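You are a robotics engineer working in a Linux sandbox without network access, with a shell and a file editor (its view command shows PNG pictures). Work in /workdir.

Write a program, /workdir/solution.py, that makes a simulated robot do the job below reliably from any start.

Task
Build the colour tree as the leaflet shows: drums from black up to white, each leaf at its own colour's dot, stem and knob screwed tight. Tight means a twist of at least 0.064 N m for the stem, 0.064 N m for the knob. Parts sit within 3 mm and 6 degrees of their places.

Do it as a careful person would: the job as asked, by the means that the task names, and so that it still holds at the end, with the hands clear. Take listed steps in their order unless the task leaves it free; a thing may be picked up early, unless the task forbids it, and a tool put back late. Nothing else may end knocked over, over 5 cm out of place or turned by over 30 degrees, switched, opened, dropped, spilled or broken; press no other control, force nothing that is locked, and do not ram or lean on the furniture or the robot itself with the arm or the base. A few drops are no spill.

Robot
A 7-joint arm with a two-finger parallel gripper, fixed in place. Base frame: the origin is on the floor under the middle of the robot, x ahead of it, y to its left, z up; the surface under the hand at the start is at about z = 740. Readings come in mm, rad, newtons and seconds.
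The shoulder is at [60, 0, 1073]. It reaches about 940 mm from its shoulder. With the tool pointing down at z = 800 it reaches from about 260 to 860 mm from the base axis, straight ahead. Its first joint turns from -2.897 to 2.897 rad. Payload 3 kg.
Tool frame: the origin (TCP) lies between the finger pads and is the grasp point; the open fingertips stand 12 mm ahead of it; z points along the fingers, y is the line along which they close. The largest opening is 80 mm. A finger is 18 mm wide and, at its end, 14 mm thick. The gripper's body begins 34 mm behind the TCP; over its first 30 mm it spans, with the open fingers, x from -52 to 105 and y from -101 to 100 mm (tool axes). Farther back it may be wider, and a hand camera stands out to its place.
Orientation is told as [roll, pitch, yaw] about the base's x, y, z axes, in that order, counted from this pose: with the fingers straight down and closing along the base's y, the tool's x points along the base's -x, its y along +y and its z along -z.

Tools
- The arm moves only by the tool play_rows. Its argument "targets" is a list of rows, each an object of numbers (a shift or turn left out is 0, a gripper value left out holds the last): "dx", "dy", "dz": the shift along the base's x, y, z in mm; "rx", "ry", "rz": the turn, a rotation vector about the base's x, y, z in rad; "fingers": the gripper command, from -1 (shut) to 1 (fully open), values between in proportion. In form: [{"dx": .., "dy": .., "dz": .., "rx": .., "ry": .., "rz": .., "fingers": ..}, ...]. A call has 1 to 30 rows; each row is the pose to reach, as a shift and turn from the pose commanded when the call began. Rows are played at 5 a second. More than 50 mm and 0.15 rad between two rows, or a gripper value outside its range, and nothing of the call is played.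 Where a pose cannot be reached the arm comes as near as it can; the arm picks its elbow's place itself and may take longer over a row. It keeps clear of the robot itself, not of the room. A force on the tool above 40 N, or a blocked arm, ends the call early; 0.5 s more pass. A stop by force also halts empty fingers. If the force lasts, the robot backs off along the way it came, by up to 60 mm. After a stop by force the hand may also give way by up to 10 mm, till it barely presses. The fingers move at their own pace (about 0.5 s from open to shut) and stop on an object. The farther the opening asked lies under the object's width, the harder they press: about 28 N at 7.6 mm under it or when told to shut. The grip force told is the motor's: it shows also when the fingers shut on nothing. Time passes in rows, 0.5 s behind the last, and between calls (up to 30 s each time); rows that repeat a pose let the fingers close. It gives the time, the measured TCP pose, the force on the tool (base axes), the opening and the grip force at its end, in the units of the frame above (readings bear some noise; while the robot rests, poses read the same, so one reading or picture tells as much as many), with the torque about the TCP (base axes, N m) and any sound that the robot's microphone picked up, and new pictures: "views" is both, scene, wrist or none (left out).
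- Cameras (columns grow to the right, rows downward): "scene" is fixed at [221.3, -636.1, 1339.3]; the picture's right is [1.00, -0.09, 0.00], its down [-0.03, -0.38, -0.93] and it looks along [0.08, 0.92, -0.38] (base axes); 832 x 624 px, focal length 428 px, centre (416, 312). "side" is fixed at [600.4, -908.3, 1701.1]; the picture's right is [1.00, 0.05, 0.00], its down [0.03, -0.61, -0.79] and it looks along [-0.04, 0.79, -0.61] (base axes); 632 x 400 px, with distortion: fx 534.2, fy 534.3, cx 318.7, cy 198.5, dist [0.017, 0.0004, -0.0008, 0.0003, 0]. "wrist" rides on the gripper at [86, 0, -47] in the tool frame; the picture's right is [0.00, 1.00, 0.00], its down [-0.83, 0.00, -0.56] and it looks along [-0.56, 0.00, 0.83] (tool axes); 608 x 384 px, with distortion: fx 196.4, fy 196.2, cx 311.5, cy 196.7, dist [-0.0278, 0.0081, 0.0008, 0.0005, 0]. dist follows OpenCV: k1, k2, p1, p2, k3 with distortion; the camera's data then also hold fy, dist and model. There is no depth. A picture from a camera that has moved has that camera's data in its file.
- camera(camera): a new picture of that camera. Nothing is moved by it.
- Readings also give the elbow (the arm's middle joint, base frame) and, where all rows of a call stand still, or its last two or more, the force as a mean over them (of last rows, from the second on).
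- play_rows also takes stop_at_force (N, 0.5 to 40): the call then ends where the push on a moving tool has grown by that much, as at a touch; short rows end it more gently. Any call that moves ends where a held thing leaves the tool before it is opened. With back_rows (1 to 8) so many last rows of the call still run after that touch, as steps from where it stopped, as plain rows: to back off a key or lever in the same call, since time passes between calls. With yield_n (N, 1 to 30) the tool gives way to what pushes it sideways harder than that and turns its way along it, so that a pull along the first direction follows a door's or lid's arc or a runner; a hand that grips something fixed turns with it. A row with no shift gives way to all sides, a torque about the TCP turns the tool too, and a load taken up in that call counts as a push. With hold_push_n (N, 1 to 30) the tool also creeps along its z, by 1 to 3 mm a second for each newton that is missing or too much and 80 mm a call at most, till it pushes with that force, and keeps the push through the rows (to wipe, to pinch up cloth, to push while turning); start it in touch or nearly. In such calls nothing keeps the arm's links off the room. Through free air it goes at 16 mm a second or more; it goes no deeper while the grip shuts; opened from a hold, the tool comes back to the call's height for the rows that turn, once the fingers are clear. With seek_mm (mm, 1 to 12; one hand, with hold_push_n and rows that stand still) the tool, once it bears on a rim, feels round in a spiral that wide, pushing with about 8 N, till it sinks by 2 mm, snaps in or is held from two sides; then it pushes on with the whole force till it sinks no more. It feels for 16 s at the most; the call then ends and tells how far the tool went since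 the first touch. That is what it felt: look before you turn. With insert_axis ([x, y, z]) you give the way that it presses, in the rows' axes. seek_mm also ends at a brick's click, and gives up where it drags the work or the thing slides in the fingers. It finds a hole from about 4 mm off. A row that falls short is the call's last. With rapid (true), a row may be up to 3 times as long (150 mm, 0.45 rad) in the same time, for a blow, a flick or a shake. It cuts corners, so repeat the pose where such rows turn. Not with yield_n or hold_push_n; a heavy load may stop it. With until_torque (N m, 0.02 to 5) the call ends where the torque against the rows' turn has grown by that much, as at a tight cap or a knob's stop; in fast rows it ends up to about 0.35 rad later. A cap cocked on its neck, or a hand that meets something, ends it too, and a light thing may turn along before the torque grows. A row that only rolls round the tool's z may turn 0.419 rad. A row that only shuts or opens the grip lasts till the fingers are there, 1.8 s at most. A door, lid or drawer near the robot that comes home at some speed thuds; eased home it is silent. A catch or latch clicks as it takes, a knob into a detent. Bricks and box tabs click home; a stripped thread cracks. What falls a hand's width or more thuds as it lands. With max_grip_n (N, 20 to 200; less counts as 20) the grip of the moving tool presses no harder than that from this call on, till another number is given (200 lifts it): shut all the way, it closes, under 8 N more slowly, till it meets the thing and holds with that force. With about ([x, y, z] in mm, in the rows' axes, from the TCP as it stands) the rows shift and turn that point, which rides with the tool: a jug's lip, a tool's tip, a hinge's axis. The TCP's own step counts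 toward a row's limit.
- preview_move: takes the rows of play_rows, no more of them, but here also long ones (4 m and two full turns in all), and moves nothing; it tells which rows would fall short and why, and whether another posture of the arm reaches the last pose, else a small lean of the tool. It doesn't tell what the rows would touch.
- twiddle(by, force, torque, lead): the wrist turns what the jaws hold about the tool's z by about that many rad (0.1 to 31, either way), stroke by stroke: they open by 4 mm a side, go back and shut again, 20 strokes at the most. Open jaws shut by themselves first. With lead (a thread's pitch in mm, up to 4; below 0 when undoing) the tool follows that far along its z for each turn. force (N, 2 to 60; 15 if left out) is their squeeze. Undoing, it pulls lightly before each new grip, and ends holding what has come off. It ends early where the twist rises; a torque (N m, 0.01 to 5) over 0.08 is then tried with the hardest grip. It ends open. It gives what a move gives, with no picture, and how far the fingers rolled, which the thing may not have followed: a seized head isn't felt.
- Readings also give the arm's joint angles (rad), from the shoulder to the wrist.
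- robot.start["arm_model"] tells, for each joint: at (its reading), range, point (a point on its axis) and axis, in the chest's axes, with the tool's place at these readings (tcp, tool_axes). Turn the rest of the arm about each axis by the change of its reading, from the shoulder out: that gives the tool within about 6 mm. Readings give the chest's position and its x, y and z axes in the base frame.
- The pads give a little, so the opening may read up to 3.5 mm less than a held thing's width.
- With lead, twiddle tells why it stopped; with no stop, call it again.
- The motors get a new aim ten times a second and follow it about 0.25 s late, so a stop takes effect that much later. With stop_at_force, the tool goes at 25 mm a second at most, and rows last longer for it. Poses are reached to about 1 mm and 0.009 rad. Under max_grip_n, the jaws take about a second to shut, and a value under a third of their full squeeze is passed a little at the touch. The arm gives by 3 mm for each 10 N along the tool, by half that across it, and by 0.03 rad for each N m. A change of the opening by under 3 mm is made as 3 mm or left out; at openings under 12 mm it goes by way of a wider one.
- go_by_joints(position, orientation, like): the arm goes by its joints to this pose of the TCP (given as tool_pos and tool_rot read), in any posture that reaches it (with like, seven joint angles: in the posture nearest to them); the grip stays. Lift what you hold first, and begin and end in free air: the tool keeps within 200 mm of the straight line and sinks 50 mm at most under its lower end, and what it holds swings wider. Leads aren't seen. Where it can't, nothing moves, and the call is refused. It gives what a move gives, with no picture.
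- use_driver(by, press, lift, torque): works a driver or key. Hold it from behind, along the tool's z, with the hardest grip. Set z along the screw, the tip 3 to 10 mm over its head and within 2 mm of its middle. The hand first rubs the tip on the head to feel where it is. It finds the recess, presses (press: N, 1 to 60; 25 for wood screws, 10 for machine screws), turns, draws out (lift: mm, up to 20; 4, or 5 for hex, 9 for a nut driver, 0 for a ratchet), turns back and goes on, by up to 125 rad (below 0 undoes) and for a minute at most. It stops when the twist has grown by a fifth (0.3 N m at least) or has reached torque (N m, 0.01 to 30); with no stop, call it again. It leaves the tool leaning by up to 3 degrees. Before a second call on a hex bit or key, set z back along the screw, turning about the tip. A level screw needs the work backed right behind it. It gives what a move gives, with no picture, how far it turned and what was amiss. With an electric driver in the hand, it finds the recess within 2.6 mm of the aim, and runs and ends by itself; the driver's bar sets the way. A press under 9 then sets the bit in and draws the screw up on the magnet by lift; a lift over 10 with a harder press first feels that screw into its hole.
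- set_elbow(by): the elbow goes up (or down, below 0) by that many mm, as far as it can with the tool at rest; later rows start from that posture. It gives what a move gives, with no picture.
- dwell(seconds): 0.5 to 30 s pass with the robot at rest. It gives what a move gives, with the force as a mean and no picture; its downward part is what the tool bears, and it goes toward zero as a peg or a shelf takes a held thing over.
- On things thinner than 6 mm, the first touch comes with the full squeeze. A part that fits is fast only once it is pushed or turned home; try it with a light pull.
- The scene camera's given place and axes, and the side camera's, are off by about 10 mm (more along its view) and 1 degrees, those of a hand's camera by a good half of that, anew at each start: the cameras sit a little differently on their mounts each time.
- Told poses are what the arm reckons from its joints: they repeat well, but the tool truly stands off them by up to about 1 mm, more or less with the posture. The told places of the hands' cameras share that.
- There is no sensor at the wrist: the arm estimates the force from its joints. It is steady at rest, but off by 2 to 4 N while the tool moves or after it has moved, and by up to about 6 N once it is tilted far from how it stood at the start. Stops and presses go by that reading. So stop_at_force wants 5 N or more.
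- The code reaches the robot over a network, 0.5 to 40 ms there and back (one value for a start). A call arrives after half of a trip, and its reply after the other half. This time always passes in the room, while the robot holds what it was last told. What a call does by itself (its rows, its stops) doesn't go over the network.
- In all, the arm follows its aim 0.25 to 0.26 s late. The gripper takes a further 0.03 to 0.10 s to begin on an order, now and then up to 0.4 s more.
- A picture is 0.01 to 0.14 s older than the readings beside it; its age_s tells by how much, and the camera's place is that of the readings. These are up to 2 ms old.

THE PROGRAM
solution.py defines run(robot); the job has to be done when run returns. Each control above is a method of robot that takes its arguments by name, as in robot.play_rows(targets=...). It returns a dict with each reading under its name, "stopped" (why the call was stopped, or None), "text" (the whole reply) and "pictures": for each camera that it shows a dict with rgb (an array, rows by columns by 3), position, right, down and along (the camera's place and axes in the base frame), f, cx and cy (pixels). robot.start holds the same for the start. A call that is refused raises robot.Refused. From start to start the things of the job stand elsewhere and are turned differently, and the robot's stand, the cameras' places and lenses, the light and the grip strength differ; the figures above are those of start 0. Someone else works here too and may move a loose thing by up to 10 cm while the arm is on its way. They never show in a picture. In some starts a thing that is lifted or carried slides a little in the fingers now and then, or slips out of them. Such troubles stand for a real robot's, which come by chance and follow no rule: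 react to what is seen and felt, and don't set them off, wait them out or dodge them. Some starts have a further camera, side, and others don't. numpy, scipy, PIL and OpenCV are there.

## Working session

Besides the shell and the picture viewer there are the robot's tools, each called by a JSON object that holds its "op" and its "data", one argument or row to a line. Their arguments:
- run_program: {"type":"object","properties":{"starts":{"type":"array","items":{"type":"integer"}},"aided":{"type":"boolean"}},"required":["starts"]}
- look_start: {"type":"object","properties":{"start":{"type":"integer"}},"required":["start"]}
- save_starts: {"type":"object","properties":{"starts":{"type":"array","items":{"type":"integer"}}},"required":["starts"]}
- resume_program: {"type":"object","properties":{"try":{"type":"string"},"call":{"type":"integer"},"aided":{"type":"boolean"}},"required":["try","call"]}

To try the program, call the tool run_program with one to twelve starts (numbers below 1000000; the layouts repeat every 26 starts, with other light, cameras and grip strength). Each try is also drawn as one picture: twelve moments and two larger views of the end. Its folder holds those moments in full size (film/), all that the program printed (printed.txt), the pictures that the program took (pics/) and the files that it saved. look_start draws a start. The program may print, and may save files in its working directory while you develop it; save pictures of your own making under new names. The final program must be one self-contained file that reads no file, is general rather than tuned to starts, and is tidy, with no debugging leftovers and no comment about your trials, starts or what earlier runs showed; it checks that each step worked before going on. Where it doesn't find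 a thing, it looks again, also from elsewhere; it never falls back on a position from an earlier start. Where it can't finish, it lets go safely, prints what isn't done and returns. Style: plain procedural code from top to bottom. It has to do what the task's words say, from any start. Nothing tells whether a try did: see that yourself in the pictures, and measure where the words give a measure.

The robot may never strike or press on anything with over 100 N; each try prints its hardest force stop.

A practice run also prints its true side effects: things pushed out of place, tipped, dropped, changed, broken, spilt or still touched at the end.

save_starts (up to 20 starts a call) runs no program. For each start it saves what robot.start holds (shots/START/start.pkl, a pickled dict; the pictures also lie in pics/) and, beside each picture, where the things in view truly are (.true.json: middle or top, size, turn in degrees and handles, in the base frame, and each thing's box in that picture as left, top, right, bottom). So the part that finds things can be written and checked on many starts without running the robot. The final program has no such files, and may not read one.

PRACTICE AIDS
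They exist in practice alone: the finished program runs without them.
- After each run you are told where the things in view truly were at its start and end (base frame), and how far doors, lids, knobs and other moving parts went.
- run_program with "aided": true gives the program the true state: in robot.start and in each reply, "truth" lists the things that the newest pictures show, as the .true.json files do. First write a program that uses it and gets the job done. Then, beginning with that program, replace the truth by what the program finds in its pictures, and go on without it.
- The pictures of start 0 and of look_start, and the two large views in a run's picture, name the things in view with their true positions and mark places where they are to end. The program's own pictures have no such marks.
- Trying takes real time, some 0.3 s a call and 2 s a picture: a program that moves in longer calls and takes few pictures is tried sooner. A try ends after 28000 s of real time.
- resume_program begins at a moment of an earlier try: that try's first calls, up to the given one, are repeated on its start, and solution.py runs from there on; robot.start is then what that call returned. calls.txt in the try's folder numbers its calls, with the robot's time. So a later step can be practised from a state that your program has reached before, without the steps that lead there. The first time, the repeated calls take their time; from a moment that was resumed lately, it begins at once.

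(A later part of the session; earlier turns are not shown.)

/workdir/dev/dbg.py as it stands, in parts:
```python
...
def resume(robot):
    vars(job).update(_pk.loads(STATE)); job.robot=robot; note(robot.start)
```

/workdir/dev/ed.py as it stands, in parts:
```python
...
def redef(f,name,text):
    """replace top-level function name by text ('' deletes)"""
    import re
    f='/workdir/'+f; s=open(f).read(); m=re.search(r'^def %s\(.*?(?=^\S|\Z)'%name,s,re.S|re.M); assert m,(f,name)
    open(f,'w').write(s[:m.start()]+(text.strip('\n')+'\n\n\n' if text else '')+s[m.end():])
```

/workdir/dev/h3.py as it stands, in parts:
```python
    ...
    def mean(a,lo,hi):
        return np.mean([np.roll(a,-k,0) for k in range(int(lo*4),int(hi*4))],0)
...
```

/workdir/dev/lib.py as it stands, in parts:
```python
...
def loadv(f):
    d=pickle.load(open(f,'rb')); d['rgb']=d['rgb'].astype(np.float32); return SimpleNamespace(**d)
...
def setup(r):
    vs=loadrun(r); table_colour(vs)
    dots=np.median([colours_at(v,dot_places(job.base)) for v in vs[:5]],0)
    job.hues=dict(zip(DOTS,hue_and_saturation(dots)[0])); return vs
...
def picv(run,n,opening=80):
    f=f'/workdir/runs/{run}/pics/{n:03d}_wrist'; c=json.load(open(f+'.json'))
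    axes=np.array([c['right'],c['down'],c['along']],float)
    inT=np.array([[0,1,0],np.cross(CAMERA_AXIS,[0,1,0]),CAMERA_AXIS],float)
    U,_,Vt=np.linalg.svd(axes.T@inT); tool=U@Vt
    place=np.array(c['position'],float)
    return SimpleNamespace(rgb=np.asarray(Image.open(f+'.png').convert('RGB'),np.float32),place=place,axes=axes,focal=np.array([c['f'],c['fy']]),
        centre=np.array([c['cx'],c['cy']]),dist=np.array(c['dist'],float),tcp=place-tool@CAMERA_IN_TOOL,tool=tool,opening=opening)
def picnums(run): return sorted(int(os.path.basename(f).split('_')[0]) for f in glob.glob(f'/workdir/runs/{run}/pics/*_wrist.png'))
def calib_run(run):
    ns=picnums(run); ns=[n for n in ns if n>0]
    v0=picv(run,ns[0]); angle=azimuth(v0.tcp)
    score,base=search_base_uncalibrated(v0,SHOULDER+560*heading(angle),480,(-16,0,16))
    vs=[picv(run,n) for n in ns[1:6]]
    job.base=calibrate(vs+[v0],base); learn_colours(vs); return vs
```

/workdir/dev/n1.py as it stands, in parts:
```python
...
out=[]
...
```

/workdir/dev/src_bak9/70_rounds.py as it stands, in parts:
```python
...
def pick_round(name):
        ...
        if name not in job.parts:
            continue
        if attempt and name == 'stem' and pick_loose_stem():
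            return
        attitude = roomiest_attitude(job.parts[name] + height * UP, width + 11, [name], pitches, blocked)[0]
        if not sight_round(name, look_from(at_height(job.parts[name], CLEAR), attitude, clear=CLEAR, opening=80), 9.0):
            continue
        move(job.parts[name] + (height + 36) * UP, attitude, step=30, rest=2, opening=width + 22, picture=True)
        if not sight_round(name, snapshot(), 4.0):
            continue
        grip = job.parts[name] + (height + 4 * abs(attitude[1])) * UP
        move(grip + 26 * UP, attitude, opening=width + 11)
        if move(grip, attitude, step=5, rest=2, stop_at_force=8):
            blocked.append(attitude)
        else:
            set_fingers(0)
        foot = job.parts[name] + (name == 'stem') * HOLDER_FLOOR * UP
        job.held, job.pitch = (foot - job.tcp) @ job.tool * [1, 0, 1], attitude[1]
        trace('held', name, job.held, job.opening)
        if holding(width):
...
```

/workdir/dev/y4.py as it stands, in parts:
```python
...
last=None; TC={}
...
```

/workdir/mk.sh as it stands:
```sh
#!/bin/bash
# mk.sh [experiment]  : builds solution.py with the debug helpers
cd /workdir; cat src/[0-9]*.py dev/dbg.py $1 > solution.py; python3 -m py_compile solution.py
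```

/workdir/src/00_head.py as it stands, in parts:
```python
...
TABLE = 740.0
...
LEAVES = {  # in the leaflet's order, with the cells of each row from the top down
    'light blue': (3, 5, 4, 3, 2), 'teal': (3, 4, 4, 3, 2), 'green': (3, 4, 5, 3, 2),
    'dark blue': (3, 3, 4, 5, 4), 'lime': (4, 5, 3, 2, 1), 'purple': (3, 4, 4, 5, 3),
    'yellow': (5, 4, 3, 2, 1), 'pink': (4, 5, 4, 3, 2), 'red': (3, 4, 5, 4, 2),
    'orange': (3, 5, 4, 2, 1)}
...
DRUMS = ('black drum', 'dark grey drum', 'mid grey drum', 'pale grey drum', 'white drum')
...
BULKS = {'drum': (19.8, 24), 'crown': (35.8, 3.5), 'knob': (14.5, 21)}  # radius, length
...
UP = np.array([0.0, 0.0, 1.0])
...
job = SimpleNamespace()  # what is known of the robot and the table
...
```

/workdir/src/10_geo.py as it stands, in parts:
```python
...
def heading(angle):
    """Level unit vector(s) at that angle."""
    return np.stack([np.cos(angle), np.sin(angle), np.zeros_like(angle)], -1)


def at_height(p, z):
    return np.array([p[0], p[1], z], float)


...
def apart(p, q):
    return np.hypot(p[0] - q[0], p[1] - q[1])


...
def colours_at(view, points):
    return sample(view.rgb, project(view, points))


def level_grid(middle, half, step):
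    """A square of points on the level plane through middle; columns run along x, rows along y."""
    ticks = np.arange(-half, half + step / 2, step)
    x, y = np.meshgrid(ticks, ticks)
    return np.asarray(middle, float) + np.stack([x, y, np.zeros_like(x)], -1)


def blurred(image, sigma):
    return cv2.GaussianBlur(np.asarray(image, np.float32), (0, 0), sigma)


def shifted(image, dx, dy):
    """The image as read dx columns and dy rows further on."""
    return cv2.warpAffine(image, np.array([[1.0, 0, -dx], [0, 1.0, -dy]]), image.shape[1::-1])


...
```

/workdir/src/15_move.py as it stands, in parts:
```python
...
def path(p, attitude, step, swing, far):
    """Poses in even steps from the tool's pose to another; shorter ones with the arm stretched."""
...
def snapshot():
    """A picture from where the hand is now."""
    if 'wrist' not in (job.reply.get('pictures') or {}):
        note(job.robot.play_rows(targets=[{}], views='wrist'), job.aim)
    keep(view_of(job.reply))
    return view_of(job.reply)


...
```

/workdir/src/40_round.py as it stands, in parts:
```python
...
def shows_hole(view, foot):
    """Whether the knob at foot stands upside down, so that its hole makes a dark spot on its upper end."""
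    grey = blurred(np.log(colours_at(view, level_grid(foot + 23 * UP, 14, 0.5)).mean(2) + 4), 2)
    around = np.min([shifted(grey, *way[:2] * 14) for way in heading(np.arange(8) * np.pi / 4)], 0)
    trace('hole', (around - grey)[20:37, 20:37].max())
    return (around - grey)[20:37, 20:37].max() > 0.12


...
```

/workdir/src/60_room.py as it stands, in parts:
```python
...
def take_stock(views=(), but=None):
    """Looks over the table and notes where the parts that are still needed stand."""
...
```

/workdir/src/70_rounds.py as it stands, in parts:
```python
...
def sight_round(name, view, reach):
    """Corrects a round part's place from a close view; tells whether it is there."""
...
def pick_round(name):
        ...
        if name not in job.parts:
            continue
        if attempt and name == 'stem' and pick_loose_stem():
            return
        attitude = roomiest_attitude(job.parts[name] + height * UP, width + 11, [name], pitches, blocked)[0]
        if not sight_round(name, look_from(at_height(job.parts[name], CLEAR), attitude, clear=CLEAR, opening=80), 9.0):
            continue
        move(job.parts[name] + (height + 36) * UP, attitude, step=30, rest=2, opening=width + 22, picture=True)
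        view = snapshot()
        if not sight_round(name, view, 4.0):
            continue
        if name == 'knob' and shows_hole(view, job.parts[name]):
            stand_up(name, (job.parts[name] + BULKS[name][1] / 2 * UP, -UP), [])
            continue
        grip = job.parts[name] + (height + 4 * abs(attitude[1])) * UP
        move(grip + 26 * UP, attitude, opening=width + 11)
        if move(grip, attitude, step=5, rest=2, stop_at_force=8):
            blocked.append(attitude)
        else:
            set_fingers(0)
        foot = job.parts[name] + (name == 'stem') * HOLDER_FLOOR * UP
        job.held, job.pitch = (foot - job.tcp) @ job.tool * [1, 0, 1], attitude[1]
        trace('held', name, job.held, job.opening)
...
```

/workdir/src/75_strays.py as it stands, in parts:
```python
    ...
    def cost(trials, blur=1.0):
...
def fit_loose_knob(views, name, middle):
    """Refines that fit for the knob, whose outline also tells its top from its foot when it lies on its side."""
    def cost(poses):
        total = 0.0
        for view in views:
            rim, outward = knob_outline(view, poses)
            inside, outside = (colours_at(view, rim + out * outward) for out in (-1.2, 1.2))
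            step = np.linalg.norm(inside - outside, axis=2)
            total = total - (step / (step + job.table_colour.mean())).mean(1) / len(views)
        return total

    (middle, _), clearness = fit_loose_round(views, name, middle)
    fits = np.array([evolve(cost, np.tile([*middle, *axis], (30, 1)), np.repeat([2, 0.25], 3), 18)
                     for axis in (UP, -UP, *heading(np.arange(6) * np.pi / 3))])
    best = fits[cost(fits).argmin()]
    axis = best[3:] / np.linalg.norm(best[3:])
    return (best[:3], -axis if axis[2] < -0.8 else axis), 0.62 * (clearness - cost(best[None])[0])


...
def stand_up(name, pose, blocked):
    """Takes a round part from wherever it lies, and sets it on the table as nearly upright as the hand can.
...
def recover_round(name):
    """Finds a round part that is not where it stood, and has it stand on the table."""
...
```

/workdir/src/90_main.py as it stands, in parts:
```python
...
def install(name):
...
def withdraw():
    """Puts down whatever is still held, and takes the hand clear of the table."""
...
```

View /workdir/v/a.png

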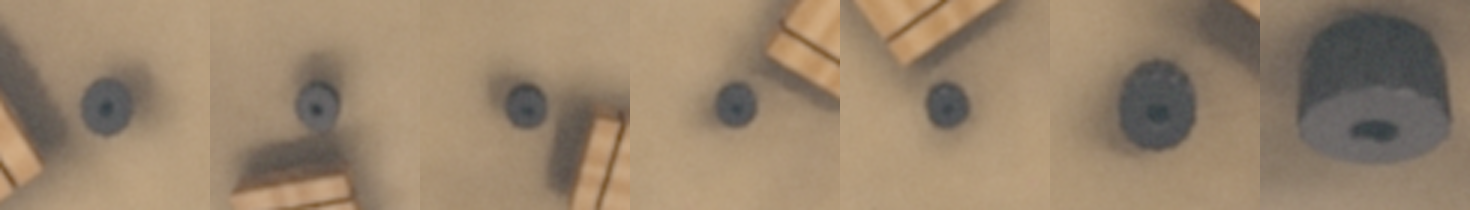

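```bash
cd /workdir && grep -n "def shows_hole" -A8 src/*.py; cat dev/x45.py | head -60; ls dev/x4*.py; cat > dev/k3.py <<'E'
exec(open('/workdir/dev/lib.py').read())
def depth(view, foot):
    grey = blurred(np.log(colours_at(view, level_grid(foot + 23 * UP, 14, 0.5)).mean(2) + 4), 2)
    around = np.min([shifted(grey, *way[:2] * 14) for way in heading(np.arange(8) * np.pi / 4)], 0)
    return (around - grey)[20:37, 20:37].max()
import re
for r in sorted(glob.glob('/workdir/runs/05[578]_*')+glob.glob('/workdir/runs/039_start88')):
    if not os.path.exists(r+'/log.txt'): continue
    L=open(r+'/log.txt').read().split('\n'); last=[]
    for i,l in enumerate(L):
        if l.startswith('view '): last.append(int(l.split()[1]))
        if l.startswith('loose knob'):
            x=[float(t) for t in re.findall(r'-?\d+\.?\d*',l)]
            if x[-1]<0.44: continue
            vs=[loadv(f'{r}/view{n:03d}.pkl') for n in last[-5:]]; job.mount=vs[0].mount
            nxt=[m for m in L[i:i+80] if m.startswith(('hole','gripped','loose'))][1:2]
            print(r[-12:],x,np.round([depth(v,at_height(x[:2],TABLE)) for v in vs],2),[m[:20] for m in nxt])
r='060_start138'; calib_run(r)
print(np.round([depth(picv(r,n),np.array([875,1.5,740])) for n in (705,708,711,714,718)],2))
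E
python3 dev/k3.py
```

```text
src/40_round.py:163:def shows_hole(view, foot):
src/40_round.py-164-    """Whether the knob at foot stands upside down, so that its hole makes a dark spot on its upper end."""
src/40_round.py-165-    grey = blurred(np.log(colours_at(view, level_grid(foot + 23 * UP, 14, 0.5)).mean(2) + 4), 2)
src/40_round.py-166-    around = np.min([shifted(grey, *way[:2] * 14) for way in heading(np.arange(8) * np.pi / 4)], 0)
src/40_round.py-167-    trace('hole', (around - grey)[20:37, 20:37].max())
src/40_round.py-168-    return (around - grey)[20:37, 20:37].max() > 0.12
src/40_round.py-169-
src/40_round.py-170-
src/40_round.py-171-def fit_stem_end(view, end):
def run(robot):
    job.robot, job.mount, job.part = robot, np.zeros(7), None
    job.parts, job.lights, job.slots, job.home, job.done = {}, {}, {}, {}, []
    note(robot.start)
    take_stock(find_base()); job.first_views=job.views
    rng=np.random.default_rng(int(abs(job.tcp[0])*10))
    try:
        for name in rng.permutation(DRUMS)[:2]:
            name=str(name); job.part=job.now=name
            trace('=====',name,job.reply['time_s'])
            grip=job.parts[name]+17*UP
            att,gap=roomiest_attitude(grip,52,[name],[-0.36])
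            travel(grip+45*UP,att,opening=52); move(grip,att,step=4,rest=2,stop_at_force=7); set_fingers(0); move(job.tcp+25*UP,att,step=8)
            room=room_without([name]); best=None
            for a in azimuth(job.base)+np.pi+np.arange(-1.2,1.2,0.1):
                for w in (-1,1):
                    p=at_height(job.base,TABLE+24)+139*heading(a); att=np.array([a+w*np.pi/2,0.95,0])
                    f,b=clearances(room,[p],tool_axes([att]),44); m=min(f[0]+6,b[0],spare_room(p[None],tool_axes([att]))[0])
                    if best is None or m>best[0]: best=(m,p,att,a)
            m,p,att,a=best; trace('put',m,p,att)
            travel(p+25*UP,att); move(p-6*UP,att,step=3,stop_at_force=6); set_fingers(46); move(job.tcp-15*heading(a)+22*UP,step=4); let_go(46)
            pick_round(name); print('OK',name,job.reply['time_s'],job.opening,job.pitch)
            set_down(name,job.pitch,job.held[2])
    except Exception as e:
        print('FAIL',e); import traceback; trace(traceback.format_exc())
    withdraw()
dev/x4.py
dev/x40.py
dev/x41.py
dev/x42.py
dev/x43.py
dev/x44.py
dev/x45.py
/039_start88 [792.263, -17.255, 750.722, 9.145, 0.598] [-0.02 -0.11  0.01  0.08  0.04] []
055_start121 [706.771, 49.814, 752.84, 88.131, 0.445] [ 0.14  0.05  0.09  0.07 -0.02] ['loose knob [932.012 ']
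055_start121 [705.216, 48.016, 753.131, 86.498, 0.464] [ 0.04  0.02 -0.14  0.13  0.06] ['loose knob [705.282 ']
055_start121 [705.282, 47.934, 753.258, 85.967, 0.469] [ 0.1   0.03 -0.06  0.24  0.05] ['loose knob [930.899 ']
055_start121 [636.951, -48.955, 749.046, 2.127, 0.5] [-0.07 -0.03  0.05  0.03  0.07] []
057_start100 [175.137, 559.168, 751.788, 13.548, 0.44] [ 0.09  0.01  0.14 -0.11 -0.  ] ['loose knob [424.816 ']
057_start100 [322.921, 277.713, 753.018, 21.014, 0.461] [ 0.03 -0.04 -0.26 -0.04  0.08] ['loose knob [324.523 ']
057_start100 [324.523, 277.267, 753.013, 87.3, 0.462] [ 0.04 -0.11 -0.31  0.04  0.06] ['loose knob [424.722 ']
057_start100 [351.861, 204.965, 748.794, 0.861, 0.466] [-0.05 -0.06 -0.17 -0.02  0.05] ['loose knob [352.044 ']
057_start100 [352.044, 204.862, 748.741, 0.691, 0.471] [-0.1  -0.07 -0.18 -0.04  0.06] ['loose knob [424.692 ']
057_start101 [794.807, -96.857, 752.851, 15.848, 0.537] [-0.17 -0.21  0.01  0.04  0.05] ['hole -0.003']
057_start101 [896.699, 205.115, 878.52, 46.363, 0.445] [-0.09 -0.    0.02 -0.04  0.06] ['loose knob [709.629 ']
057_start103 [547.204, -509.856, 753.713, 83.737, 0.482] [ 0.07 -0.02  0.12  0.07  0.08] ['loose knob [ 547.434']
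057_start103 [547.434, -509.624, 754.673, 85.678, 0.482] [ 0.07 -0.02  0.08  0.07  0.06] ['loose knob [807.632 ']
057_start103 [547.247, -513.548, 755.392, 85.68, 0.487] [ 0.1  -0.05  0.11  0.03  0.05] ['loose knob [ 546.822']
057_start103 [546.822, -513.92, 754.795, 84.079, 0.479] [ 0.11 -0.02  0.15  0.04  0.09] ['loose knob [807.888 ']
057_start103 [545.864, -511.541, 753.707, 82.802, 0.484] [-0.05 -0.22 -0.1   0.05  0.04] ['loose knob [ 546.317']
057_start103 [546.317, -511.268, 753.83, 82.016, 0.483] [-0.06 -0.18 -0.11  0.07  0.08] ['loose knob [807.586 ']
057_start103 [455.01, -568.939, 748.684, 0.35, 0.522] [-0.17 -0.26  0.03  0.    0.06] ['loose knob [ 527.751']
057_start103 [527.751, -556.714, 753.694, 24.159, 0.538] [-0.03 -0.26  0.    0.02  0.06] ['hole 0.028']
057_start103 [414.161, -82.716, 753.402, 22.909, 0.458] [-0.05 -0.1   0.06  0.14  0.03] ['loose knob [414.127 ']
057_start103 [414.127, -84.331, 757.097, 89.938, 0.458] [-0.05 -0.05  0.05  0.12  0.05] ['loose knob [807.84  ']
057_start104 [785.738, -149.047, 753.787, 89.753, 0.501] [ 0.11 -0.    0.04  0.08  0.06] ['gripped [-0.038 -0.3']
057_start104 [788.493, -153.915, 753.0, 89.721, 0.498] [ 0.01 -0.01  0.03  0.02  0.09] ['loose knob [ 788.956']
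057_start104 [788.956, -154.801, 753.221, 89.539, 0.495] [0.08 0.1  0.05 0.04 0.03] ['loose knob [555.643 ']
057_start104 [790.032, -161.802, 753.289, 88.78, 0.505] [ 0.06 -0.02  0.03  0.01  0.06] ['gripped [0.268 0.702']
057_start104 [786.696, -170.182, 752.921, 89.461, 0.508] [-0.   -0.02  0.06  0.04  0.03] ['gripped [ 0.204 -0.2']
057_start104 [788.228, -176.399, 752.696, 89.99, 0.501] [-0.02 -0.06  0.02  0.08  0.06] ['gripped [-0.328 -0.4']
057_start104 [786.626, -183.766, 753.958, 81.046, 0.493] [ 0.01 -0.03  0.03  0.08  0.11] ['loose knob [ 786.734']
057_start104 [786.734, -183.73, 753.933, 81.298, 0.495] [ 0.06 -0.1   0.    0.05  0.09] ['loose knob [555.439 ']
057_start105 [743.306, -50.487, 754.138, 80.326, 0.526] [-0.06 -0.16 -0.03  0.07  0.02] ['gripped [-0.006 -0.2']
057_start105 [423.366, 257.049, 748.657, 0.279, 0.548] [-0.18 -0.14 -0.14 -0.01  0.02] ['hole -0.22']
057_start105 [487.319, 247.999, 752.881, 88.121, 0.545] [-0.11 -0.2  -0.17 -0.06 -0.04] ['gripped [-0.819  0.1']
057_start105 [487.384, 248.323, 752.885, 88.307, 0.552] [-0.12 -0.16 -0.17 -0.06  0.  ] ['gripped [-0.084  0.0']
057_start105 [487.418, 247.823, 752.981, 87.808, 0.533] [-0.06 -0.19 -0.1  -0.01 -0.03] ['gripped [ 0.582 -0.5']
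057_start105 [487.232, 247.92, 753.487, 88.36, 0.541] [-0.11 -0.16 -0.19 -0.02 -0.05] ['gripped [-0.532 -0.1']
057_start105 [487.395, 247.761, 752.575, 89.663, 0.546] [-0.08 -0.19 -0.18 -0.04 -0.06] ['gripped [ 0.505 -0.0']
057_start105 [487.44, 248.238, 756.428, 77.853, 0.541] [-0.13 -0.19 -0.15 -0.02 -0.02] ['gripped [ 0.36  -0.3']
058_start100 [165.182, 558.995, 754.412, 89.978, 0.466] [-0.12 -0.11 -0.12 -0.15 -0.12] ['loose knob [165.331 ']
058_start100 [165.331, 558.796, 754.046, 90.512, 0.466] [-0.08 -0.12 -0.17 -0.1  -0.15] ['loose knob [432.724 ']
058_start100 [309.934, 317.099, 754.028, 6.092, 0.498] [0.47 0.85 1.03 0.46 0.29] ['loose knob [309.721 ']
058_start100 [309.721, 317.358, 753.719, 6.325, 0.494] [0.48 0.87 1.01 0.55 0.33] ['loose knob [432.532 ']
058_start100 [168.902, 570.64, 753.502, 84.688, 0.458] [ 0.08 -0.29 -0.25 -0.08 -0.05] ['loose knob [168.972 ']
058_start100 [168.972, 570.67, 754.001, 83.479, 0.455] [ 0.08 -0.27 -0.28 -0.08 -0.06] ['loose knob [432.647 ']
058_start100 [306.084, 309.105, 754.005, 86.947, 0.464] [ 0.03 -0.22 -0.09 -0.04  0.  ] ['loose knob [306.126 ']
058_start100 [306.126, 309.067, 754.042, 87.763, 0.462] [-0.04 -0.25 -0.1  -0.04  0.02] ['loose knob [432.47  ']
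058_start100 [166.254, 573.848, 749.684, 4.321, 0.498] [ 0.07 -0.01 -0.07 -0.1   0.06] ['loose knob [166.116 ']
058_start100 [166.116, 573.925, 749.634, 5.078, 0.498] [ 0.03 -0.04 -0.09 -0.18  0.05] ['loose knob [432.953 ']
058_start100 [279.366, 299.985, 753.534, 86.221, 0.467] [-0.01 -0.24 -0.06 -0.06  0.01] ['loose knob [279.302 ']
058_start100 [279.302, 300.037, 753.793, 87.581, 0.468] [-0.05 -0.23 -0.21 -0.04  0.02] ['loose knob [432.571 ']
058_start100 [168.984, 574.333, 750.014, 2.498, 0.5] [ 0.04  0.   -0.1  -0.1   0.07] ['loose knob [194.594 ']
058_start100 [194.594, 492.854, 749.613, 3.413, 0.482] [ 0.04 -0.04 -0.12 -0.08  0.06] ['loose knob [194.54  ']
058_start100 [194.54, 492.802, 749.763, 1.283, 0.487] [ 0.02 -0.03 -0.12 -0.09  0.02] ['loose knob [432.548 ']
058_start103 [549.924, -505.9, 755.201, 84.859, 0.467] [ 0.03 -0.17 -0.12  0.06  0.03] ['loose knob [ 549.907']
058_start103 [549.907, -506.014, 755.274, 84.899, 0.462] [ 0.04 -0.22 -0.12  0.09  0.05] ['loose knob [805.134 ']
058_start103 [477.278, -604.345, 755.708, 3.442, 0.536] [0.62 0.86 0.54 0.39 0.3 ] ['hole 0.379']
058_start103 [530.593, -508.877, 755.198, 87.395, 0.481] [-0.15 -0.24 -0.12 -0.01  0.03] ['loose knob [ 530.372']
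058_start103 [530.372, -508.879, 755.589, 88.153, 0.48] [-0.14 -0.2  -0.11  0.03  0.03] ['loose knob [806.682 ']
058_start103 [456.275, -589.905, 751.025, 1.121, 0.52] [-0.14 -0.28  0.   -0.    0.03] ['hole -0.011']
058_start103 [431.378, -144.983, 755.193, 86.887, 0.487] [-0.13 -0.18 -0.04  0.01  0.02] ['loose knob [ 431.474']
058_start103 [431.474, -145.149, 755.61, 86.601, 0.498] [-0.17 -0.17 -0.05  0.04  0.03] ['loose knob [806.443 ']
058_start103 [545.029, -537.769, 750.873, 2.833, 0.514] [-0.14 -0.22  0.02  0.01  0.06] ['hole 0.032']
058_start104 [790.513, -140.342, 755.169, 87.549, 0.495] [-0.08 -0.17 -0.   -0.    0.04] ['loose knob [ 790.438']
058_start104 [790.438, -140.266, 755.018, 87.089, 0.491] [-0.12 -0.12 -0.01 -0.04  0.02] ['loose knob [564.052 ']
058_start104 [612.1, -6.373, 755.282, 4.063, 0.54] [0.66 1.01 0.62 0.49 0.38] ['hole 0.232']
058_start104 [606.845, -3.654, 755.734, 1.097, 0.549] [0.74 0.96 0.59 0.4  0.41] ['hole 0.224']
058_start104 [764.658, -105.795, 754.879, 87.886, 0.496] [-0.04 -0.14 -0.02 -0.02  0.07] ['loose knob [ 764.483']
058_start104 [764.483, -105.86, 755.359, 87.602, 0.49] [-0.02 -0.22 -0.03  0.04 -0.01] ['loose knob [563.455 ']
058_start104 [629.632, -32.444, 750.605, 1.822, 0.54] [-0.13 -0.21  0.    0.02  0.06] ['hole 0.023']
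058_start104 [436.479, 207.165, 755.138, 86.778, 0.498] [-0.04 -0.22 -0.11 -0.06 -0.13] ['loose knob [436.501 ']
058_start104 [436.501, 206.974, 755.154, 86.547, 0.502] [-0.07 -0.2  -0.13 -0.05 -0.06] ['gripped [ 0.499  0.0']
058_start104 [758.846, -105.889, 755.03, 85.645, 0.493] [-0.07 -0.17 -0.03 -0.01  0.01] ['loose knob [ 758.798']
058_start104 [758.798, -105.652, 755.311, 85.013, 0.495] [-0.04 -0.24 -0.01  0.02  0.01] ['loose knob [564.264 ']
058_start104 [621.579, -22.802, 750.424, 4.594, 0.536] [-0.12 -0.18 -0.01  0.09  0.07] ['hole -0.01']
058_start105 [744.71, -52.278, 756.192, 88.749, 0.559] [-0.04 -0.1  -0.02  0.05  0.04] ['gripped [ 0.19  -0.6']
058_start105 [424.806, 256.068, 755.989, 2.339, 0.63] [0.64 1.07 0.99 0.45 0.42] ['hole 0.694']
058_start105 [753.258, -52.976, 756.168, 85.115, 0.559] [-0.   -0.2  -0.08  0.    0.04] ['gripped [ 0.142 -0.1']
058_start105 [426.259, 259.652, 751.022, 2.919, 0.626] [-0.14 -0.19 -0.28  0.02  0.03] ['hole -0.238']
058_start105 [449.244, 299.934, 751.2, 3.004, 0.622] [-0.08 -0.2  -0.26  0.01  0.04] ['hole 0.024']
calibration [663.938 312.064   0.16   -4.609  -4.111  -7.734   0.003  -0.001  -0.01    1.821] 0.066 [10, 10, 10, 10, 10, 10]
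[0.5  0.65 0.31 0.31 0.28]
```

```bash
cd /workdir && cat > /tmp/e.py <<'E'
import sys; sys.path.insert(0,'/workdir/dev'); from ed import *
redef('src/40_round.py','shows_hole','''def shows_hole(view, end):
    """Whether a hole makes a dark spot on a level face, near the point end."""
    grey = blurred(np.log(colours_at(view, level_grid(end, 14, 0.5)).mean(2) + 4), 2)
    around = np.min([shifted(grey, *way[:2] * 14) for way in heading(np.arange(8) * np.pi / 4)], 0)
    trace('hole', (around - grey)[20:37, 20:37].max())
    return (around - grey)[20:37, 20:37].max() > 0.15
''')
sub('src/75_strays.py','''    axis = best[3:] / np.linalg.norm(best[3:])
    return (best[:3], -axis if axis[2] < -0.8 else axis), 0.62 * (clearness - cost(best[None])[0])
''','''    middle, axis = best[:3], best[3:] / np.linalg.norm(best[3:])
    trace('knobfits', fits[:2, :3], fits[:2, 5] / np.linalg.norm(fits[:2, 3:], axis=1), -cost(fits))
    if abs(axis[2]) > 0.8:  # from above, only its hole tells that it stands upside down
        upside_down = sum(shows_hole(view, middle + 8 * UP) for view in views) > len(views) / 2
        middle, axis = fits[int(upside_down), :3], axis * np.sign(axis[2]) * (-1 if upside_down else 1)
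    return (middle, axis), 0.62 * (clearness - cost(best[None])[0])
''')
sub('src/70_rounds.py','''        view = snapshot()
        if not sight_round(name, view, 4.0):
            continue
        if name == 'knob' and shows_hole(view, job.parts[name]):
            stand_up(name, (job.parts[name] + BULKS[name][1] / 2 * UP, -UP), [])
            continue
''','''        if not sight_round(name, snapshot(), 4.0):
            blocked.append(attitude)
            continue
''')
E
python3 /tmp/e.py && cat > dev/k3.py <<'E'
exec(open('/workdir/dev/lib.py').read())
import re
job.parts={'stem':np.array([3000,700,740.])}; job.done=['stem']
def trace(*a):
    if a[0]=='knobfits': print('   ',np.round(a[1],1).tolist(),np.round(a[2],2),np.round(a[3][:2],3))
    if a[0]=='hole': print(round(float(a[1]),2),end=' ')
for r in sorted(glob.glob('/workdir/runs/058_*')):
    L=open(r+'/log.txt').read().split('\n'); last=[]; seen=[]
    for i,l in enumerate(L):
        if l.startswith('view '): last.append(int(l.split()[1]))
        if l.startswith('loose knob'):
            x=[float(t) for t in re.findall(r'-?\d+\.?\d*',l)]
            if x[-1]<0.44 or x[3]>30 or any(apart(x,s)<2 for s in seen): continue
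            seen.append(x)
            vs=[loadv(f'{r}/view{n:03d}.pkl') for n in last[-5:]]; setup(r[14:]); job.mount=vs[0].mount
            print(r[-12:],x); print(fit_loose_knob(vs,'knob',np.array(x[:3])))
r='060_start138'; calib_run(r)
print(fit_loose_knob([picv(r,n) for n in (705,708,711,714,718)],'knob',np.array([875,1.5,752])))
E
python3 dev/k3.py
```

```text
058_start100 [309.934, 317.099, 754.028, 6.092, 0.498]
    [[309.9, 317.1, 753.8], [309.9, 316.9, 748.0]] [ 0.99 -1.  ] [0.32  0.319]
0.47 0.85 1.02 0.46 0.29 ((array([309.883, 316.879, 747.987]), array([-0.054, -0.082, -0.995])), np.float64(0.4977323903560805))
058_start100 [166.254, 573.848, 749.684, 4.321, 0.498]
    [[166.3, 573.9, 749.6], [166.2, 573.6, 743.8]] [ 1. -1.] [0.34  0.336]
0.02 -0.15 -0.22 -0.13 -0.02 ((array([166.315, 573.89 , 749.623]), array([-0.037,  0.063,  0.997])), np.float64(0.4977625934779644))
058_start100 [168.984, 574.333, 750.014, 2.498, 0.5]
    [[169.0, 574.4, 749.9], [169.3, 574.1, 743.5]] [ 1. -1.] [0.342 0.339]
0.0 -0.13 -0.21 -0.14 0.04 ((array([169.038, 574.373, 749.936]), array([-0.004,  0.045,  0.999])), np.float64(0.49920537203550336))
058_start100 [194.594, 492.854, 749.613, 3.413, 0.482]
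    [[194.4, 493.0, 749.6], [194.4, 492.8, 743.9]] [ 1. -1.] [0.304 0.302]
-0.04 -0.15 -0.23 -0.13 0.0 ((array([194.391, 493.   , 749.648]), array([-0.026,  0.077,  0.997])), np.float64(0.4817032591998577))
058_start103 [477.278, -604.345, 755.708, 3.442, 0.536]
    [[477.3, -604.5, 755.6], [477.3, -604.5, 749.7]] [ 1. -1.] [0.316 0.313]
0.62 0.86 0.54 0.39 0.3 ((array([ 477.325, -604.52 ,  749.665]), array([-0.027, -0.062, -0.998])), np.float64(0.5360369980335236))
058_start103 [456.275, -589.905, 751.025, 1.121, 0.52]
    [[456.2, -589.9, 750.7], [456.1, -590.1, 744.9]] [ 1. -1.] [0.315 0.313]
-0.1 -0.23 -0.03 -0.0 0.03 ((array([ 456.245, -589.868,  750.692]), array([-0.004, -0.004,  1.   ])), np.float64(0.5199601401129562))
058_start103 [545.029, -537.769, 750.873, 2.833, 0.514]
    [[544.9, -537.8, 750.7], [545.1, -538.5, 744.7]] [ 1.   -0.99] [0.282 0.281]
-0.11 -0.25 -0.02 0.01 0.05 ((array([ 544.935, -537.844,  750.688]), array([-0.023,  0.045,  0.999])), np.float64(0.5112631765007972))
058_start104 [612.1, -6.373, 755.282, 4.063, 0.54]
    [[612.0, -6.6, 755.7], [612.0, -6.4, 749.7]] [ 1. -1.] [0.325 0.322]
0.66 1.01 0.62 0.49 0.38 ((array([611.972,  -6.437, 749.683]), array([-0.011, -0.078, -0.997])), np.float64(0.5403589070929702))
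058_start104 [606.845, -3.654, 755.734, 1.097, 0.549]
    [[606.9, -3.6, 755.4], [607.1, -3.6, 749.7]] [ 1. -1.] [0.337 0.333]
0.75 0.96 0.59 0.4 0.41 ((array([607.076,  -3.604, 749.688]), array([ 0.023, -0.001, -1.   ])), np.float64(0.5490781210362912))
058_start104 [629.632, -32.444, 750.605, 1.822, 0.54]
    [[629.6, -32.4, 750.9], [629.9, -32.7, 744.9]] [ 1. -1.] [0.337 0.335]
-0.13 -0.22 -0.03 0.03 0.02 ((array([629.619, -32.381, 750.875]), array([-0.011,  0.029,  1.   ])), np.float64(0.5402656479179859))
058_start104 [621.579, -22.802, 750.424, 4.594, 0.536]
    [[621.6, -22.7, 750.4], [621.8, -23.0, 744.6]] [ 1. -1.] [0.332 0.332]
-0.09 -0.18 -0.01 0.07 0.03 ((array([621.581, -22.674, 750.375]), array([-0.054,  0.057,  0.997])), np.float64(0.5357897329330444))
058_start105 [424.806, 256.068, 755.989, 2.339, 0.63]
    [[424.7, 256.1, 756.0], [424.8, 256.0, 750.2]] [ 1. -1.] [0.442 0.439]
0.64 1.07 0.98 0.45 0.42 ((array([424.774, 255.984, 750.223]), array([ 0.032,  0.005, -0.999])), np.float64(0.6305202089250088))
058_start105 [426.259, 259.652, 751.022, 2.919, 0.626]
    [[426.3, 259.7, 751.1], [426.2, 259.7, 745.1]] [ 1. -1.] [0.46  0.457]
-0.11 -0.27 -0.21 -0.02 -0.01 ((array([426.268, 259.67 , 751.076]), array([0.027, 0.043, 0.999])), np.float64(0.6259483364827656))
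058_start105 [449.244, 299.934, 751.2, 3.004, 0.622]
    [[449.2, 299.9, 751.3], [449.3, 299.6, 745.5]] [ 1. -1.] [0.429 0.426]
-0.1 -0.27 -0.2 0.02 0.0 ((array([449.238, 299.927, 751.335]), array([0.021, 0.055, 0.998])), np.float64(0.6218795667588711))
    [[875.0, 1.6, 755.7], [875.2, 1.5, 749.9]] [ 1. -1.] [0.261 0.259]
0.49 0.66 0.31 0.31 0.28 ((array([875.241,   1.497, 749.873]), array([ 0.068, -0.025, -0.997])), np.float64(0.5632316090166569))
```

```bash
cd /workdir && cat > dev/mkstate3.py <<'E'
# mkstate3.py RUN out.py : state of a clean run after its first survey, from its pictures
exec(open('/workdir/dev/lib.py').read())
def trace(*a): pass
r=sys.argv[1]; vs=calib_run(r); ns=[n for n in picnums(r) if n>0]
views=vs+[picv(r,ns[0])]+[picv(r,n) for n in ns[6:15]]
job.parts, job.lights, job.slots, job.home, job.done = {}, {}, {}, {}, []
survey=lambda: []
take_stock(views)
print(job.parts,job.slots)
st={k:v for k,v in vars(job).items() if k not in('views',)}
open(sys.argv[2],'w').write('STATE=%r\n'%pickle.dumps(st))
E
python3 dev/mkstate3.py 060_start138 dev/st138.py && cat > dev/x46.py <<'E'
def run(robot):
    resume(robot); job.part=job.now='knob'; job.done=['stem',*DRUMS,*LEAVES,'crown']
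    try:
        recover_round('knob'); install('knob'); print('OK',job.reply['time_s'])
    except Exception as e:
        print('FAIL',e); import traceback; trace(traceback.format_exc())
    withdraw()
E
./mk.sh "dev/st138.py dev/x46.py"; sed -n 622,632p runs/060_start138/calls.txt
```

```text
{'black drum': array([730.238,  69.264, 740.   ]), 'dark grey drum': array([439.038, 300.964, 740.   ]), 'mid grey drum': array([478.438, 372.264, 740.   ]), 'pale grey drum': array([603.038, 133.864, 740.   ]), 'white drum': array([378.738, 466.064, 740.   ]), 'knob': array([913.438,   1.464, 740.   ]), 'stem': array([329.438, 542.464, 740.   ]), 'crown': array([800.138, -59.336, 740.   ])} {'light blue': array([564.647, 534.48 ,   3.983]), 'green': array([479.615, 610.411,   3.983]), 'lime': array([592.991, 509.17 ,   3.983]), 'pink': array([536.303, 559.79 ,   3.983]), 'orange': array([507.959, 585.101,   3.983]), 'teal': array([882.179, 158.864,   3.638]), 'dark blue': array([918.39 ,  92.046,   3.638]), 'purple': array([845.968, 225.683,   3.638]), 'yellow': array([900.285, 125.455,   3.638]), 'red': array([864.073, 192.274,   3.638])}
622 1112.5 s play_rows
623 1113.8 s play_rows
624 1116.8 s play_rows
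625 1118.0 s play_rows
626 1120.1 s play_rows
627 1121.3 s play_rows
628 1122.6 s play_rows
629 1124.2 s play_rows
630 1125.3 s play_rows
631 1126.5 s play_rows
632 1127.4 s play_rows
```

{"op": "resume_program", "data": {
  "try": "060_start138",
  "call": 640
}}

```text
start 138: the program ran to its end; ended at 1867 s after 221 calls; force stops 0; side effects: none; picture: runs/061_start138/film.png
truly, at the start (base frame, mm): red colour leaf middle [830.0, 170.0, 813.0], turned -150.0 degrees; orange colour leaf middle [482.0, 554.0, 813.0], turned -132.0 degrees; yellow colour leaf middle [868.0, 105.0, 813.0], turned -150.0 degrees; lime colour leaf middle [567.0, 477.0, 813.0], turned -132.0 degrees; green colour leaf middle [454.0, 579.0, 813.0], turned -132.0 degrees; teal colour leaf middle [857.0, 142.0, 813.0], turned -150.0 degrees; light blue colour leaf middle [539.0, 503.0, 813.0], turned -132.0 degrees; dark blue colour leaf middle [887.0, 72.0, 813.0], turned -150.0 degrees; purple colour leaf middle [811.0, 203.0, 813.0], turned -150.0 degrees; pink colour leaf middle [511.0, 528.0, 813.0], turned -132.0 degrees; black drum middle [731.0, 68.0, 752.0], turned 55.0 degrees; dark grey drum middle [440.0, 300.0, 752.0], turned 58.0 degrees; mid grey drum middle [480.0, 371.0, 752.0], turned 108.0 degrees; pale grey drum middle [604.0, 133.0, 752.0], turned 170.0 degrees; white drum middle [380.0, 465.0, 752.0], turned -73.0 degrees; crown disc middle [801.0, -60.0, 747.0], turned -159.0 degrees
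truly, at the end (base frame, mm): red colour leaf middle [618.0, 265.0, 817.0], turned -132.0 degrees; orange colour leaf middle [654.0, 249.0, 817.0], turned -96.0 degrees; yellow colour leaf middle [694.0, 256.0, 817.0], turned -60.0 degrees; lime colour leaf middle [721.0, 286.0, 817.0], turned -24.0 degrees; green colour leaf middle [725.0, 326.0, 817.0], turned 12.0 degrees; teal colour leaf middle [699.0, 355.0, 817.0], turned 48.0 degrees; light blue colour leaf middle [668.0, 378.0, 817.0], turned 84.0 degrees; dark blue colour leaf middle [629.0, 369.0, 817.0], turned 120.0 degrees; purple colour leaf middle [602.0, 340.0, 817.0], turned 156.0 degrees; pink colour leaf middle [597.0, 300.0, 817.0], turned -168.0 degrees; black drum middle [662.0, 314.0, 776.0], turned 76.0 degrees; dark grey drum middle [662.0, 314.0, 800.0], turned 50.0 degrees; mid grey drum middle [662.0, 313.0, 824.0], turned 93.0 degrees; pale grey drum middle [661.0, 313.0, 848.0], turned -177.0 degrees; white drum middle [662.0, 313.0, 871.0], turned -101.0 degrees; crown disc middle [661.0, 313.0, 890.0], turned -128.0 degrees
OK 1866.1
```

```bash
cd /workdir && grep -v "^play\|^view\|^true\|^fits\|^tinted\|^knobfits\|^hole" runs/061_start138/log.txt | cut -c1-170 | head -70
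```

```text
elbow [-0.136  0.548 -0.007  1.229 -0.002  1.487  0.002] [ 743.   -98.9 1086.2] [-0.145  0.12  -0.007] 1169.2
candidate holder 0.319 [329.938 541.064 740.   ] 1.755
candidate knob 0.296 [877.638   0.564 740.   ] 0.321
stock {'black drum': array([730.23792324,  69.26448605, 740.        ]), 'dark grey drum': array([439.03792324, 300.96448605, 740.        ]), 'mid grey drum': array([478.4
elbow [ 0.126  0.803 -0.03   0.815  0.017  1.524  1.805] [ 815.7   83.  1091.1] [-1.7   -0.005  0.001] 1230.0
 [875.309   0.008 749.93 ]] [ 0.997 -1.   ] [0.255 0.253 0.241 0.255 0.255 0.255 0.255 0.241]
loose knob [875.309   0.008 749.93 ] tilt 175.223 0.565
attitude [-0.262 -0.45   0.   ] 1.957 27.474
gripped [ 0.134  0.477 -0.211] 29.3 28 [-0.262 -0.45   0.   ] 1.957 0.95
attitude [1.266 0.95  0.   ] 8.918 69.255
elbow [ 0.876  0.501  0.023  1.372 -0.368  2.157 -0.419] [ 443.7  351.9 1089.6] [ 1.258  0.951 -0.005] 1265.3
elbow [ 0.995 -0.017  0.429  2.054  0.007  1.223 -0.003] [ 135.   514.5 1075. ] [1.424 0.119 0.   ] 1285.3
elbow [-0.358  0.105 -0.065  1.904  0.002  1.25   0.003] [ 571.6 -229.8 1074.9] [-0.428  0.117 -0.006] 1306.8
candidate holder 0.351 [329.738 541.464 740.   ] 1.756
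candidate drum 0.218 [441.438 344.164 740.   ] 0.439
stock {'black drum': array([730.23792324,  69.26448605, 740.        ]), 'dark grey drum': array([439.03792324, 300.96448605, 740.        ]), 'mid grey drum': array([478.4
elbow [ 0.7    0.187  0.037  1.819  0.003  1.136 -3.115] [ 512.7  410.2 1074.6] [ 3.85   0.    -0.009] 1325.7
elbow [ 0.452 -0.028  0.454  2.087  0.012  1.079  1.859] [ 392.4  425.5 1074.9] [-0.96  -0.002  0.   ] 1342.0
 [440.734 352.539 754.241]] [ 0.788 -0.733] [0.283 0.278 0.319 0.318 0.319 0.327 0.327 0.327]
loose knob [441.592 350.99  755.757] tilt 87.168 0.484
elbow [ 0.71   0.187  0.026  1.815  0.     1.141 -3.101] [ 512.4  409.9 1075.3] [ 3.836 -0.001 -0.003] 1356.7
elbow [ 0.457 -0.03   0.449  2.091  0.012  1.075  1.852] [ 392.   425.6 1075. ] [-0.953 -0.002  0.004] 1373.0
 [442.168 352.819 756.116]] [ 0.072 -0.068] [0.323 0.314 0.314 0.314 0.314 0.323 0.323 0.323]
loose knob [441.577 351.014 755.981] tilt 86.47 0.488
elbow [ 0.501  0.749  0.033  0.881 -0.017  1.515 -3.091] [ 711.5  373.8 1100.8] [ 3.618 -0.004 -0.006] 1389.7
elbow [ 0.67   0.408 -0.014  1.496  0.003  1.239  1.833] [ 596.6  415.1 1075. ] [-1.176 -0.002 -0.003] 1407.6
 [641.822 329.514 790.144]] [ 0.788 -0.84 ] [0.143 0.149 0.146 0.145 0.143 0.141 0.153 0.145]
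loose knob [639.816 327.621 793.9  ] tilt 61.108 0.282
elbow [ 0.642  0.846  0.033  0.709 -0.023  1.595 -3.096] [ 662.   464.5 1101.8] [ 3.761 -0.007 -0.002] 1428.3
elbow [ 0.583  0.791  0.014  0.845 -0.012  1.504 -0.77 ] [ 691.2  422.2 1086.9] [ 1.363  0.002 -0.004] 1455.9
 [754.944 526.333 752.797]] [ 0.093 -0.22 ] [0.177 0.174 0.177 0.177 0.16  0.175 0.175 0.174]
loose knob [751.697 527.756 758.762] tilt 85.435 0.318
elbow [ 1.016  0.819  0.051  0.777 -0.035  1.55  -3.094] [ 444.9  655.8 1094.8] [ 4.145 -0.001 -0.002] 1519.4
elbow [ 1.105  0.81  -0.024  0.794  0.019  1.538  0.55 ] [ 409.1  675.5 1094.5] [0.537 0.    0.002] 1558.7
 [531.47  839.327 929.081]] [ 0.662 -0.418] [0.141 0.145 0.145 0.143 0.142 0.144 0.144 0.144]
loose knob [531.588 839.432 928.94 ] tilt 114.866 0.247
attitude [1.136 0.    0.   ] 23.931 86.747
attitude [2.707 0.    0.   ] 18.032 86.747
gripped [ 0.423  0.186 -0.081] 30.0 28 [1.136 0.    0.   ] 23.931 0.95
attitude [-0.936  0.95   0.   ] 8.918 7.28
elbow [-0.126  0.784  0.01   0.958  0.719  2.039  0.93 ] [ 703.6   71.9 1091.2] [-0.929  0.951  0.003] 1601.2
elbow [ 0.941 -0.257  0.033  2.318  0.012  1.201 -0.003] [ 305.3  364.7 1075.1] [0.971 0.121 0.003] 1621.2
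elbow [-0.143  0.546  0.002  1.232 -0.005  1.489  0.002] [ 741.6  -98.4 1085.7] [-0.143  0.124 -0.005] 1641.4
candidate knob 0.434 [707.838  64.064 740.   ] 0.332
candidate holder 0.315 [329.838 541.364 740.   ] 1.768
stock {'black drum': array([730.23792324,  69.26448605, 740.        ]), 'dark grey drum': array([439.03792324, 300.96448605, 740.        ]), 'mid grey drum': array([478.4
 [707.889  63.637 745.372]] [ 0.997 -0.999] [0.311 0.308 0.31  0.31  0.31  0.31  0.311 0.31 ]
loose knob [707.77   63.859 751.374] tilt 4.604 0.527
===== knob 1676.6
attitude [0.491 0.    0.   ] 30.0 113.578
sight knob [707.67   63.959 740.   ] [-0.1  0.1  0. ] 0.386
sight knob [707.87   64.559 740.   ] [0.2 0.6 0. ] 0.362
held knob [ 0.228 -0.    16.4  ] 29.3
attitude [0.87 0.   0.  ] 25.442 98.322
elbow [ 0.489  0.503 -0.014  1.639  0.009  1.    -0.403] [664.2 311.7 965.2] [0.874 0.    0.002] 1699.4
base [660.783 313.102   0.211] [-3.155  1.038  0.051] 5 4 1.63
slid knob -0.1
in hand knob [-0.534  0.647 16.301] [ 0.228 -0.001 16.3  ] 0.292
felt knob 0 905.901 [1.8, 1.7, 0.2] True
twiddle | time_s: 1770.0; tool_pos: [660.8, 313.3, 918.3]; ft_force: [-0.6, -0.5, 1.6]; mean force: [-0.7, -0.45, 1.61]; wrist_torque: [-0.03, -0.01, 0.01]; opening: 45.4
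twiddle | time_s: 1830.4; tool_pos: [660.9, 312.5, 914.9]; ft_force: [-1.7, 0.0, 0.9]; mean force: [-1.38, -0.23, 1.01]; wrist_torque: [-0.14, -0.17, -0.15]; opening: 45.
twiddle | time_s: 1863.3; tool_pos: [661.1, 312.9, 914.2]; ft_force: [-0.8, -1.2, -0.6]; mean force: [-0.8, -1.07, -0.59]; wrist_torque: [0.06, -0.12, -0.01]; opening: 45
```

```bash
cd /workdir && python3 mkclean.py && python3 -m py_compile solution.py && cp solution.py dev/clean_v3.py && diff dev/clean_v2.py solution.py
```

```text
unused globals: ['run']
unused in fit_stem {'name'}
unused in fit_knob {'name'}
job stored only: set() loaded only: set()
long: []
blank runs: 0 trailing: 0 lines 2271
742,744c742,744
< def shows_hole(view, foot):
<     """Whether the knob at foot stands upside down, so that its hole makes a dark spot on its upper end."""
<     grey = blurred(np.log(colours_at(view, level_grid(foot + 23 * UP, 14, 0.5)).mean(2) + 4), 2)
---
> def shows_hole(view, end):
>     """Whether a hole makes a dark spot on a level face, near the point end."""
>     grey = blurred(np.log(colours_at(view, level_grid(end, 14, 0.5)).mean(2) + 4), 2)
746c746
<     return (around - grey)[20:37, 20:37].max() > 0.12
---
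>     return (around - grey)[20:37, 20:37].max() > 0.15
1120,1124c1120,1121
<         view = snapshot()
<         if not sight_round(name, view, 4.0):
<             continue
<         if name == 'knob' and shows_hole(view, job.parts[name]):
<             stand_up(name, (job.parts[name] + BULKS[name][1] / 2 * UP, -UP), [])
---
>         if not sight_round(name, snapshot(), 4.0):
>             blocked.append(attitude)
1404,1405c1401,1405
<     axis = best[3:] / np.linalg.norm(best[3:])
<     return (best[:3], -axis if axis[2] < -0.8 else axis), 0.62 * (clearness - cost(best[None])[0])
---
>     middle, axis = best[:3], best[3:] / np.linalg.norm(best[3:])
>     if abs(axis[2]) > 0.8:  # from above, only its hole tells that it stands upside down
>         upside_down = sum(shows_hole(view, middle + 8 * UP) for view in views) > len(views) / 2
>         middle, axis = fits[int(upside_down), :3], axis * np.sign(axis[2]) * (-1 if upside_down else 1)
>     return (middle, axis), 0.62 * (clearness - cost(best[None])[0])
```

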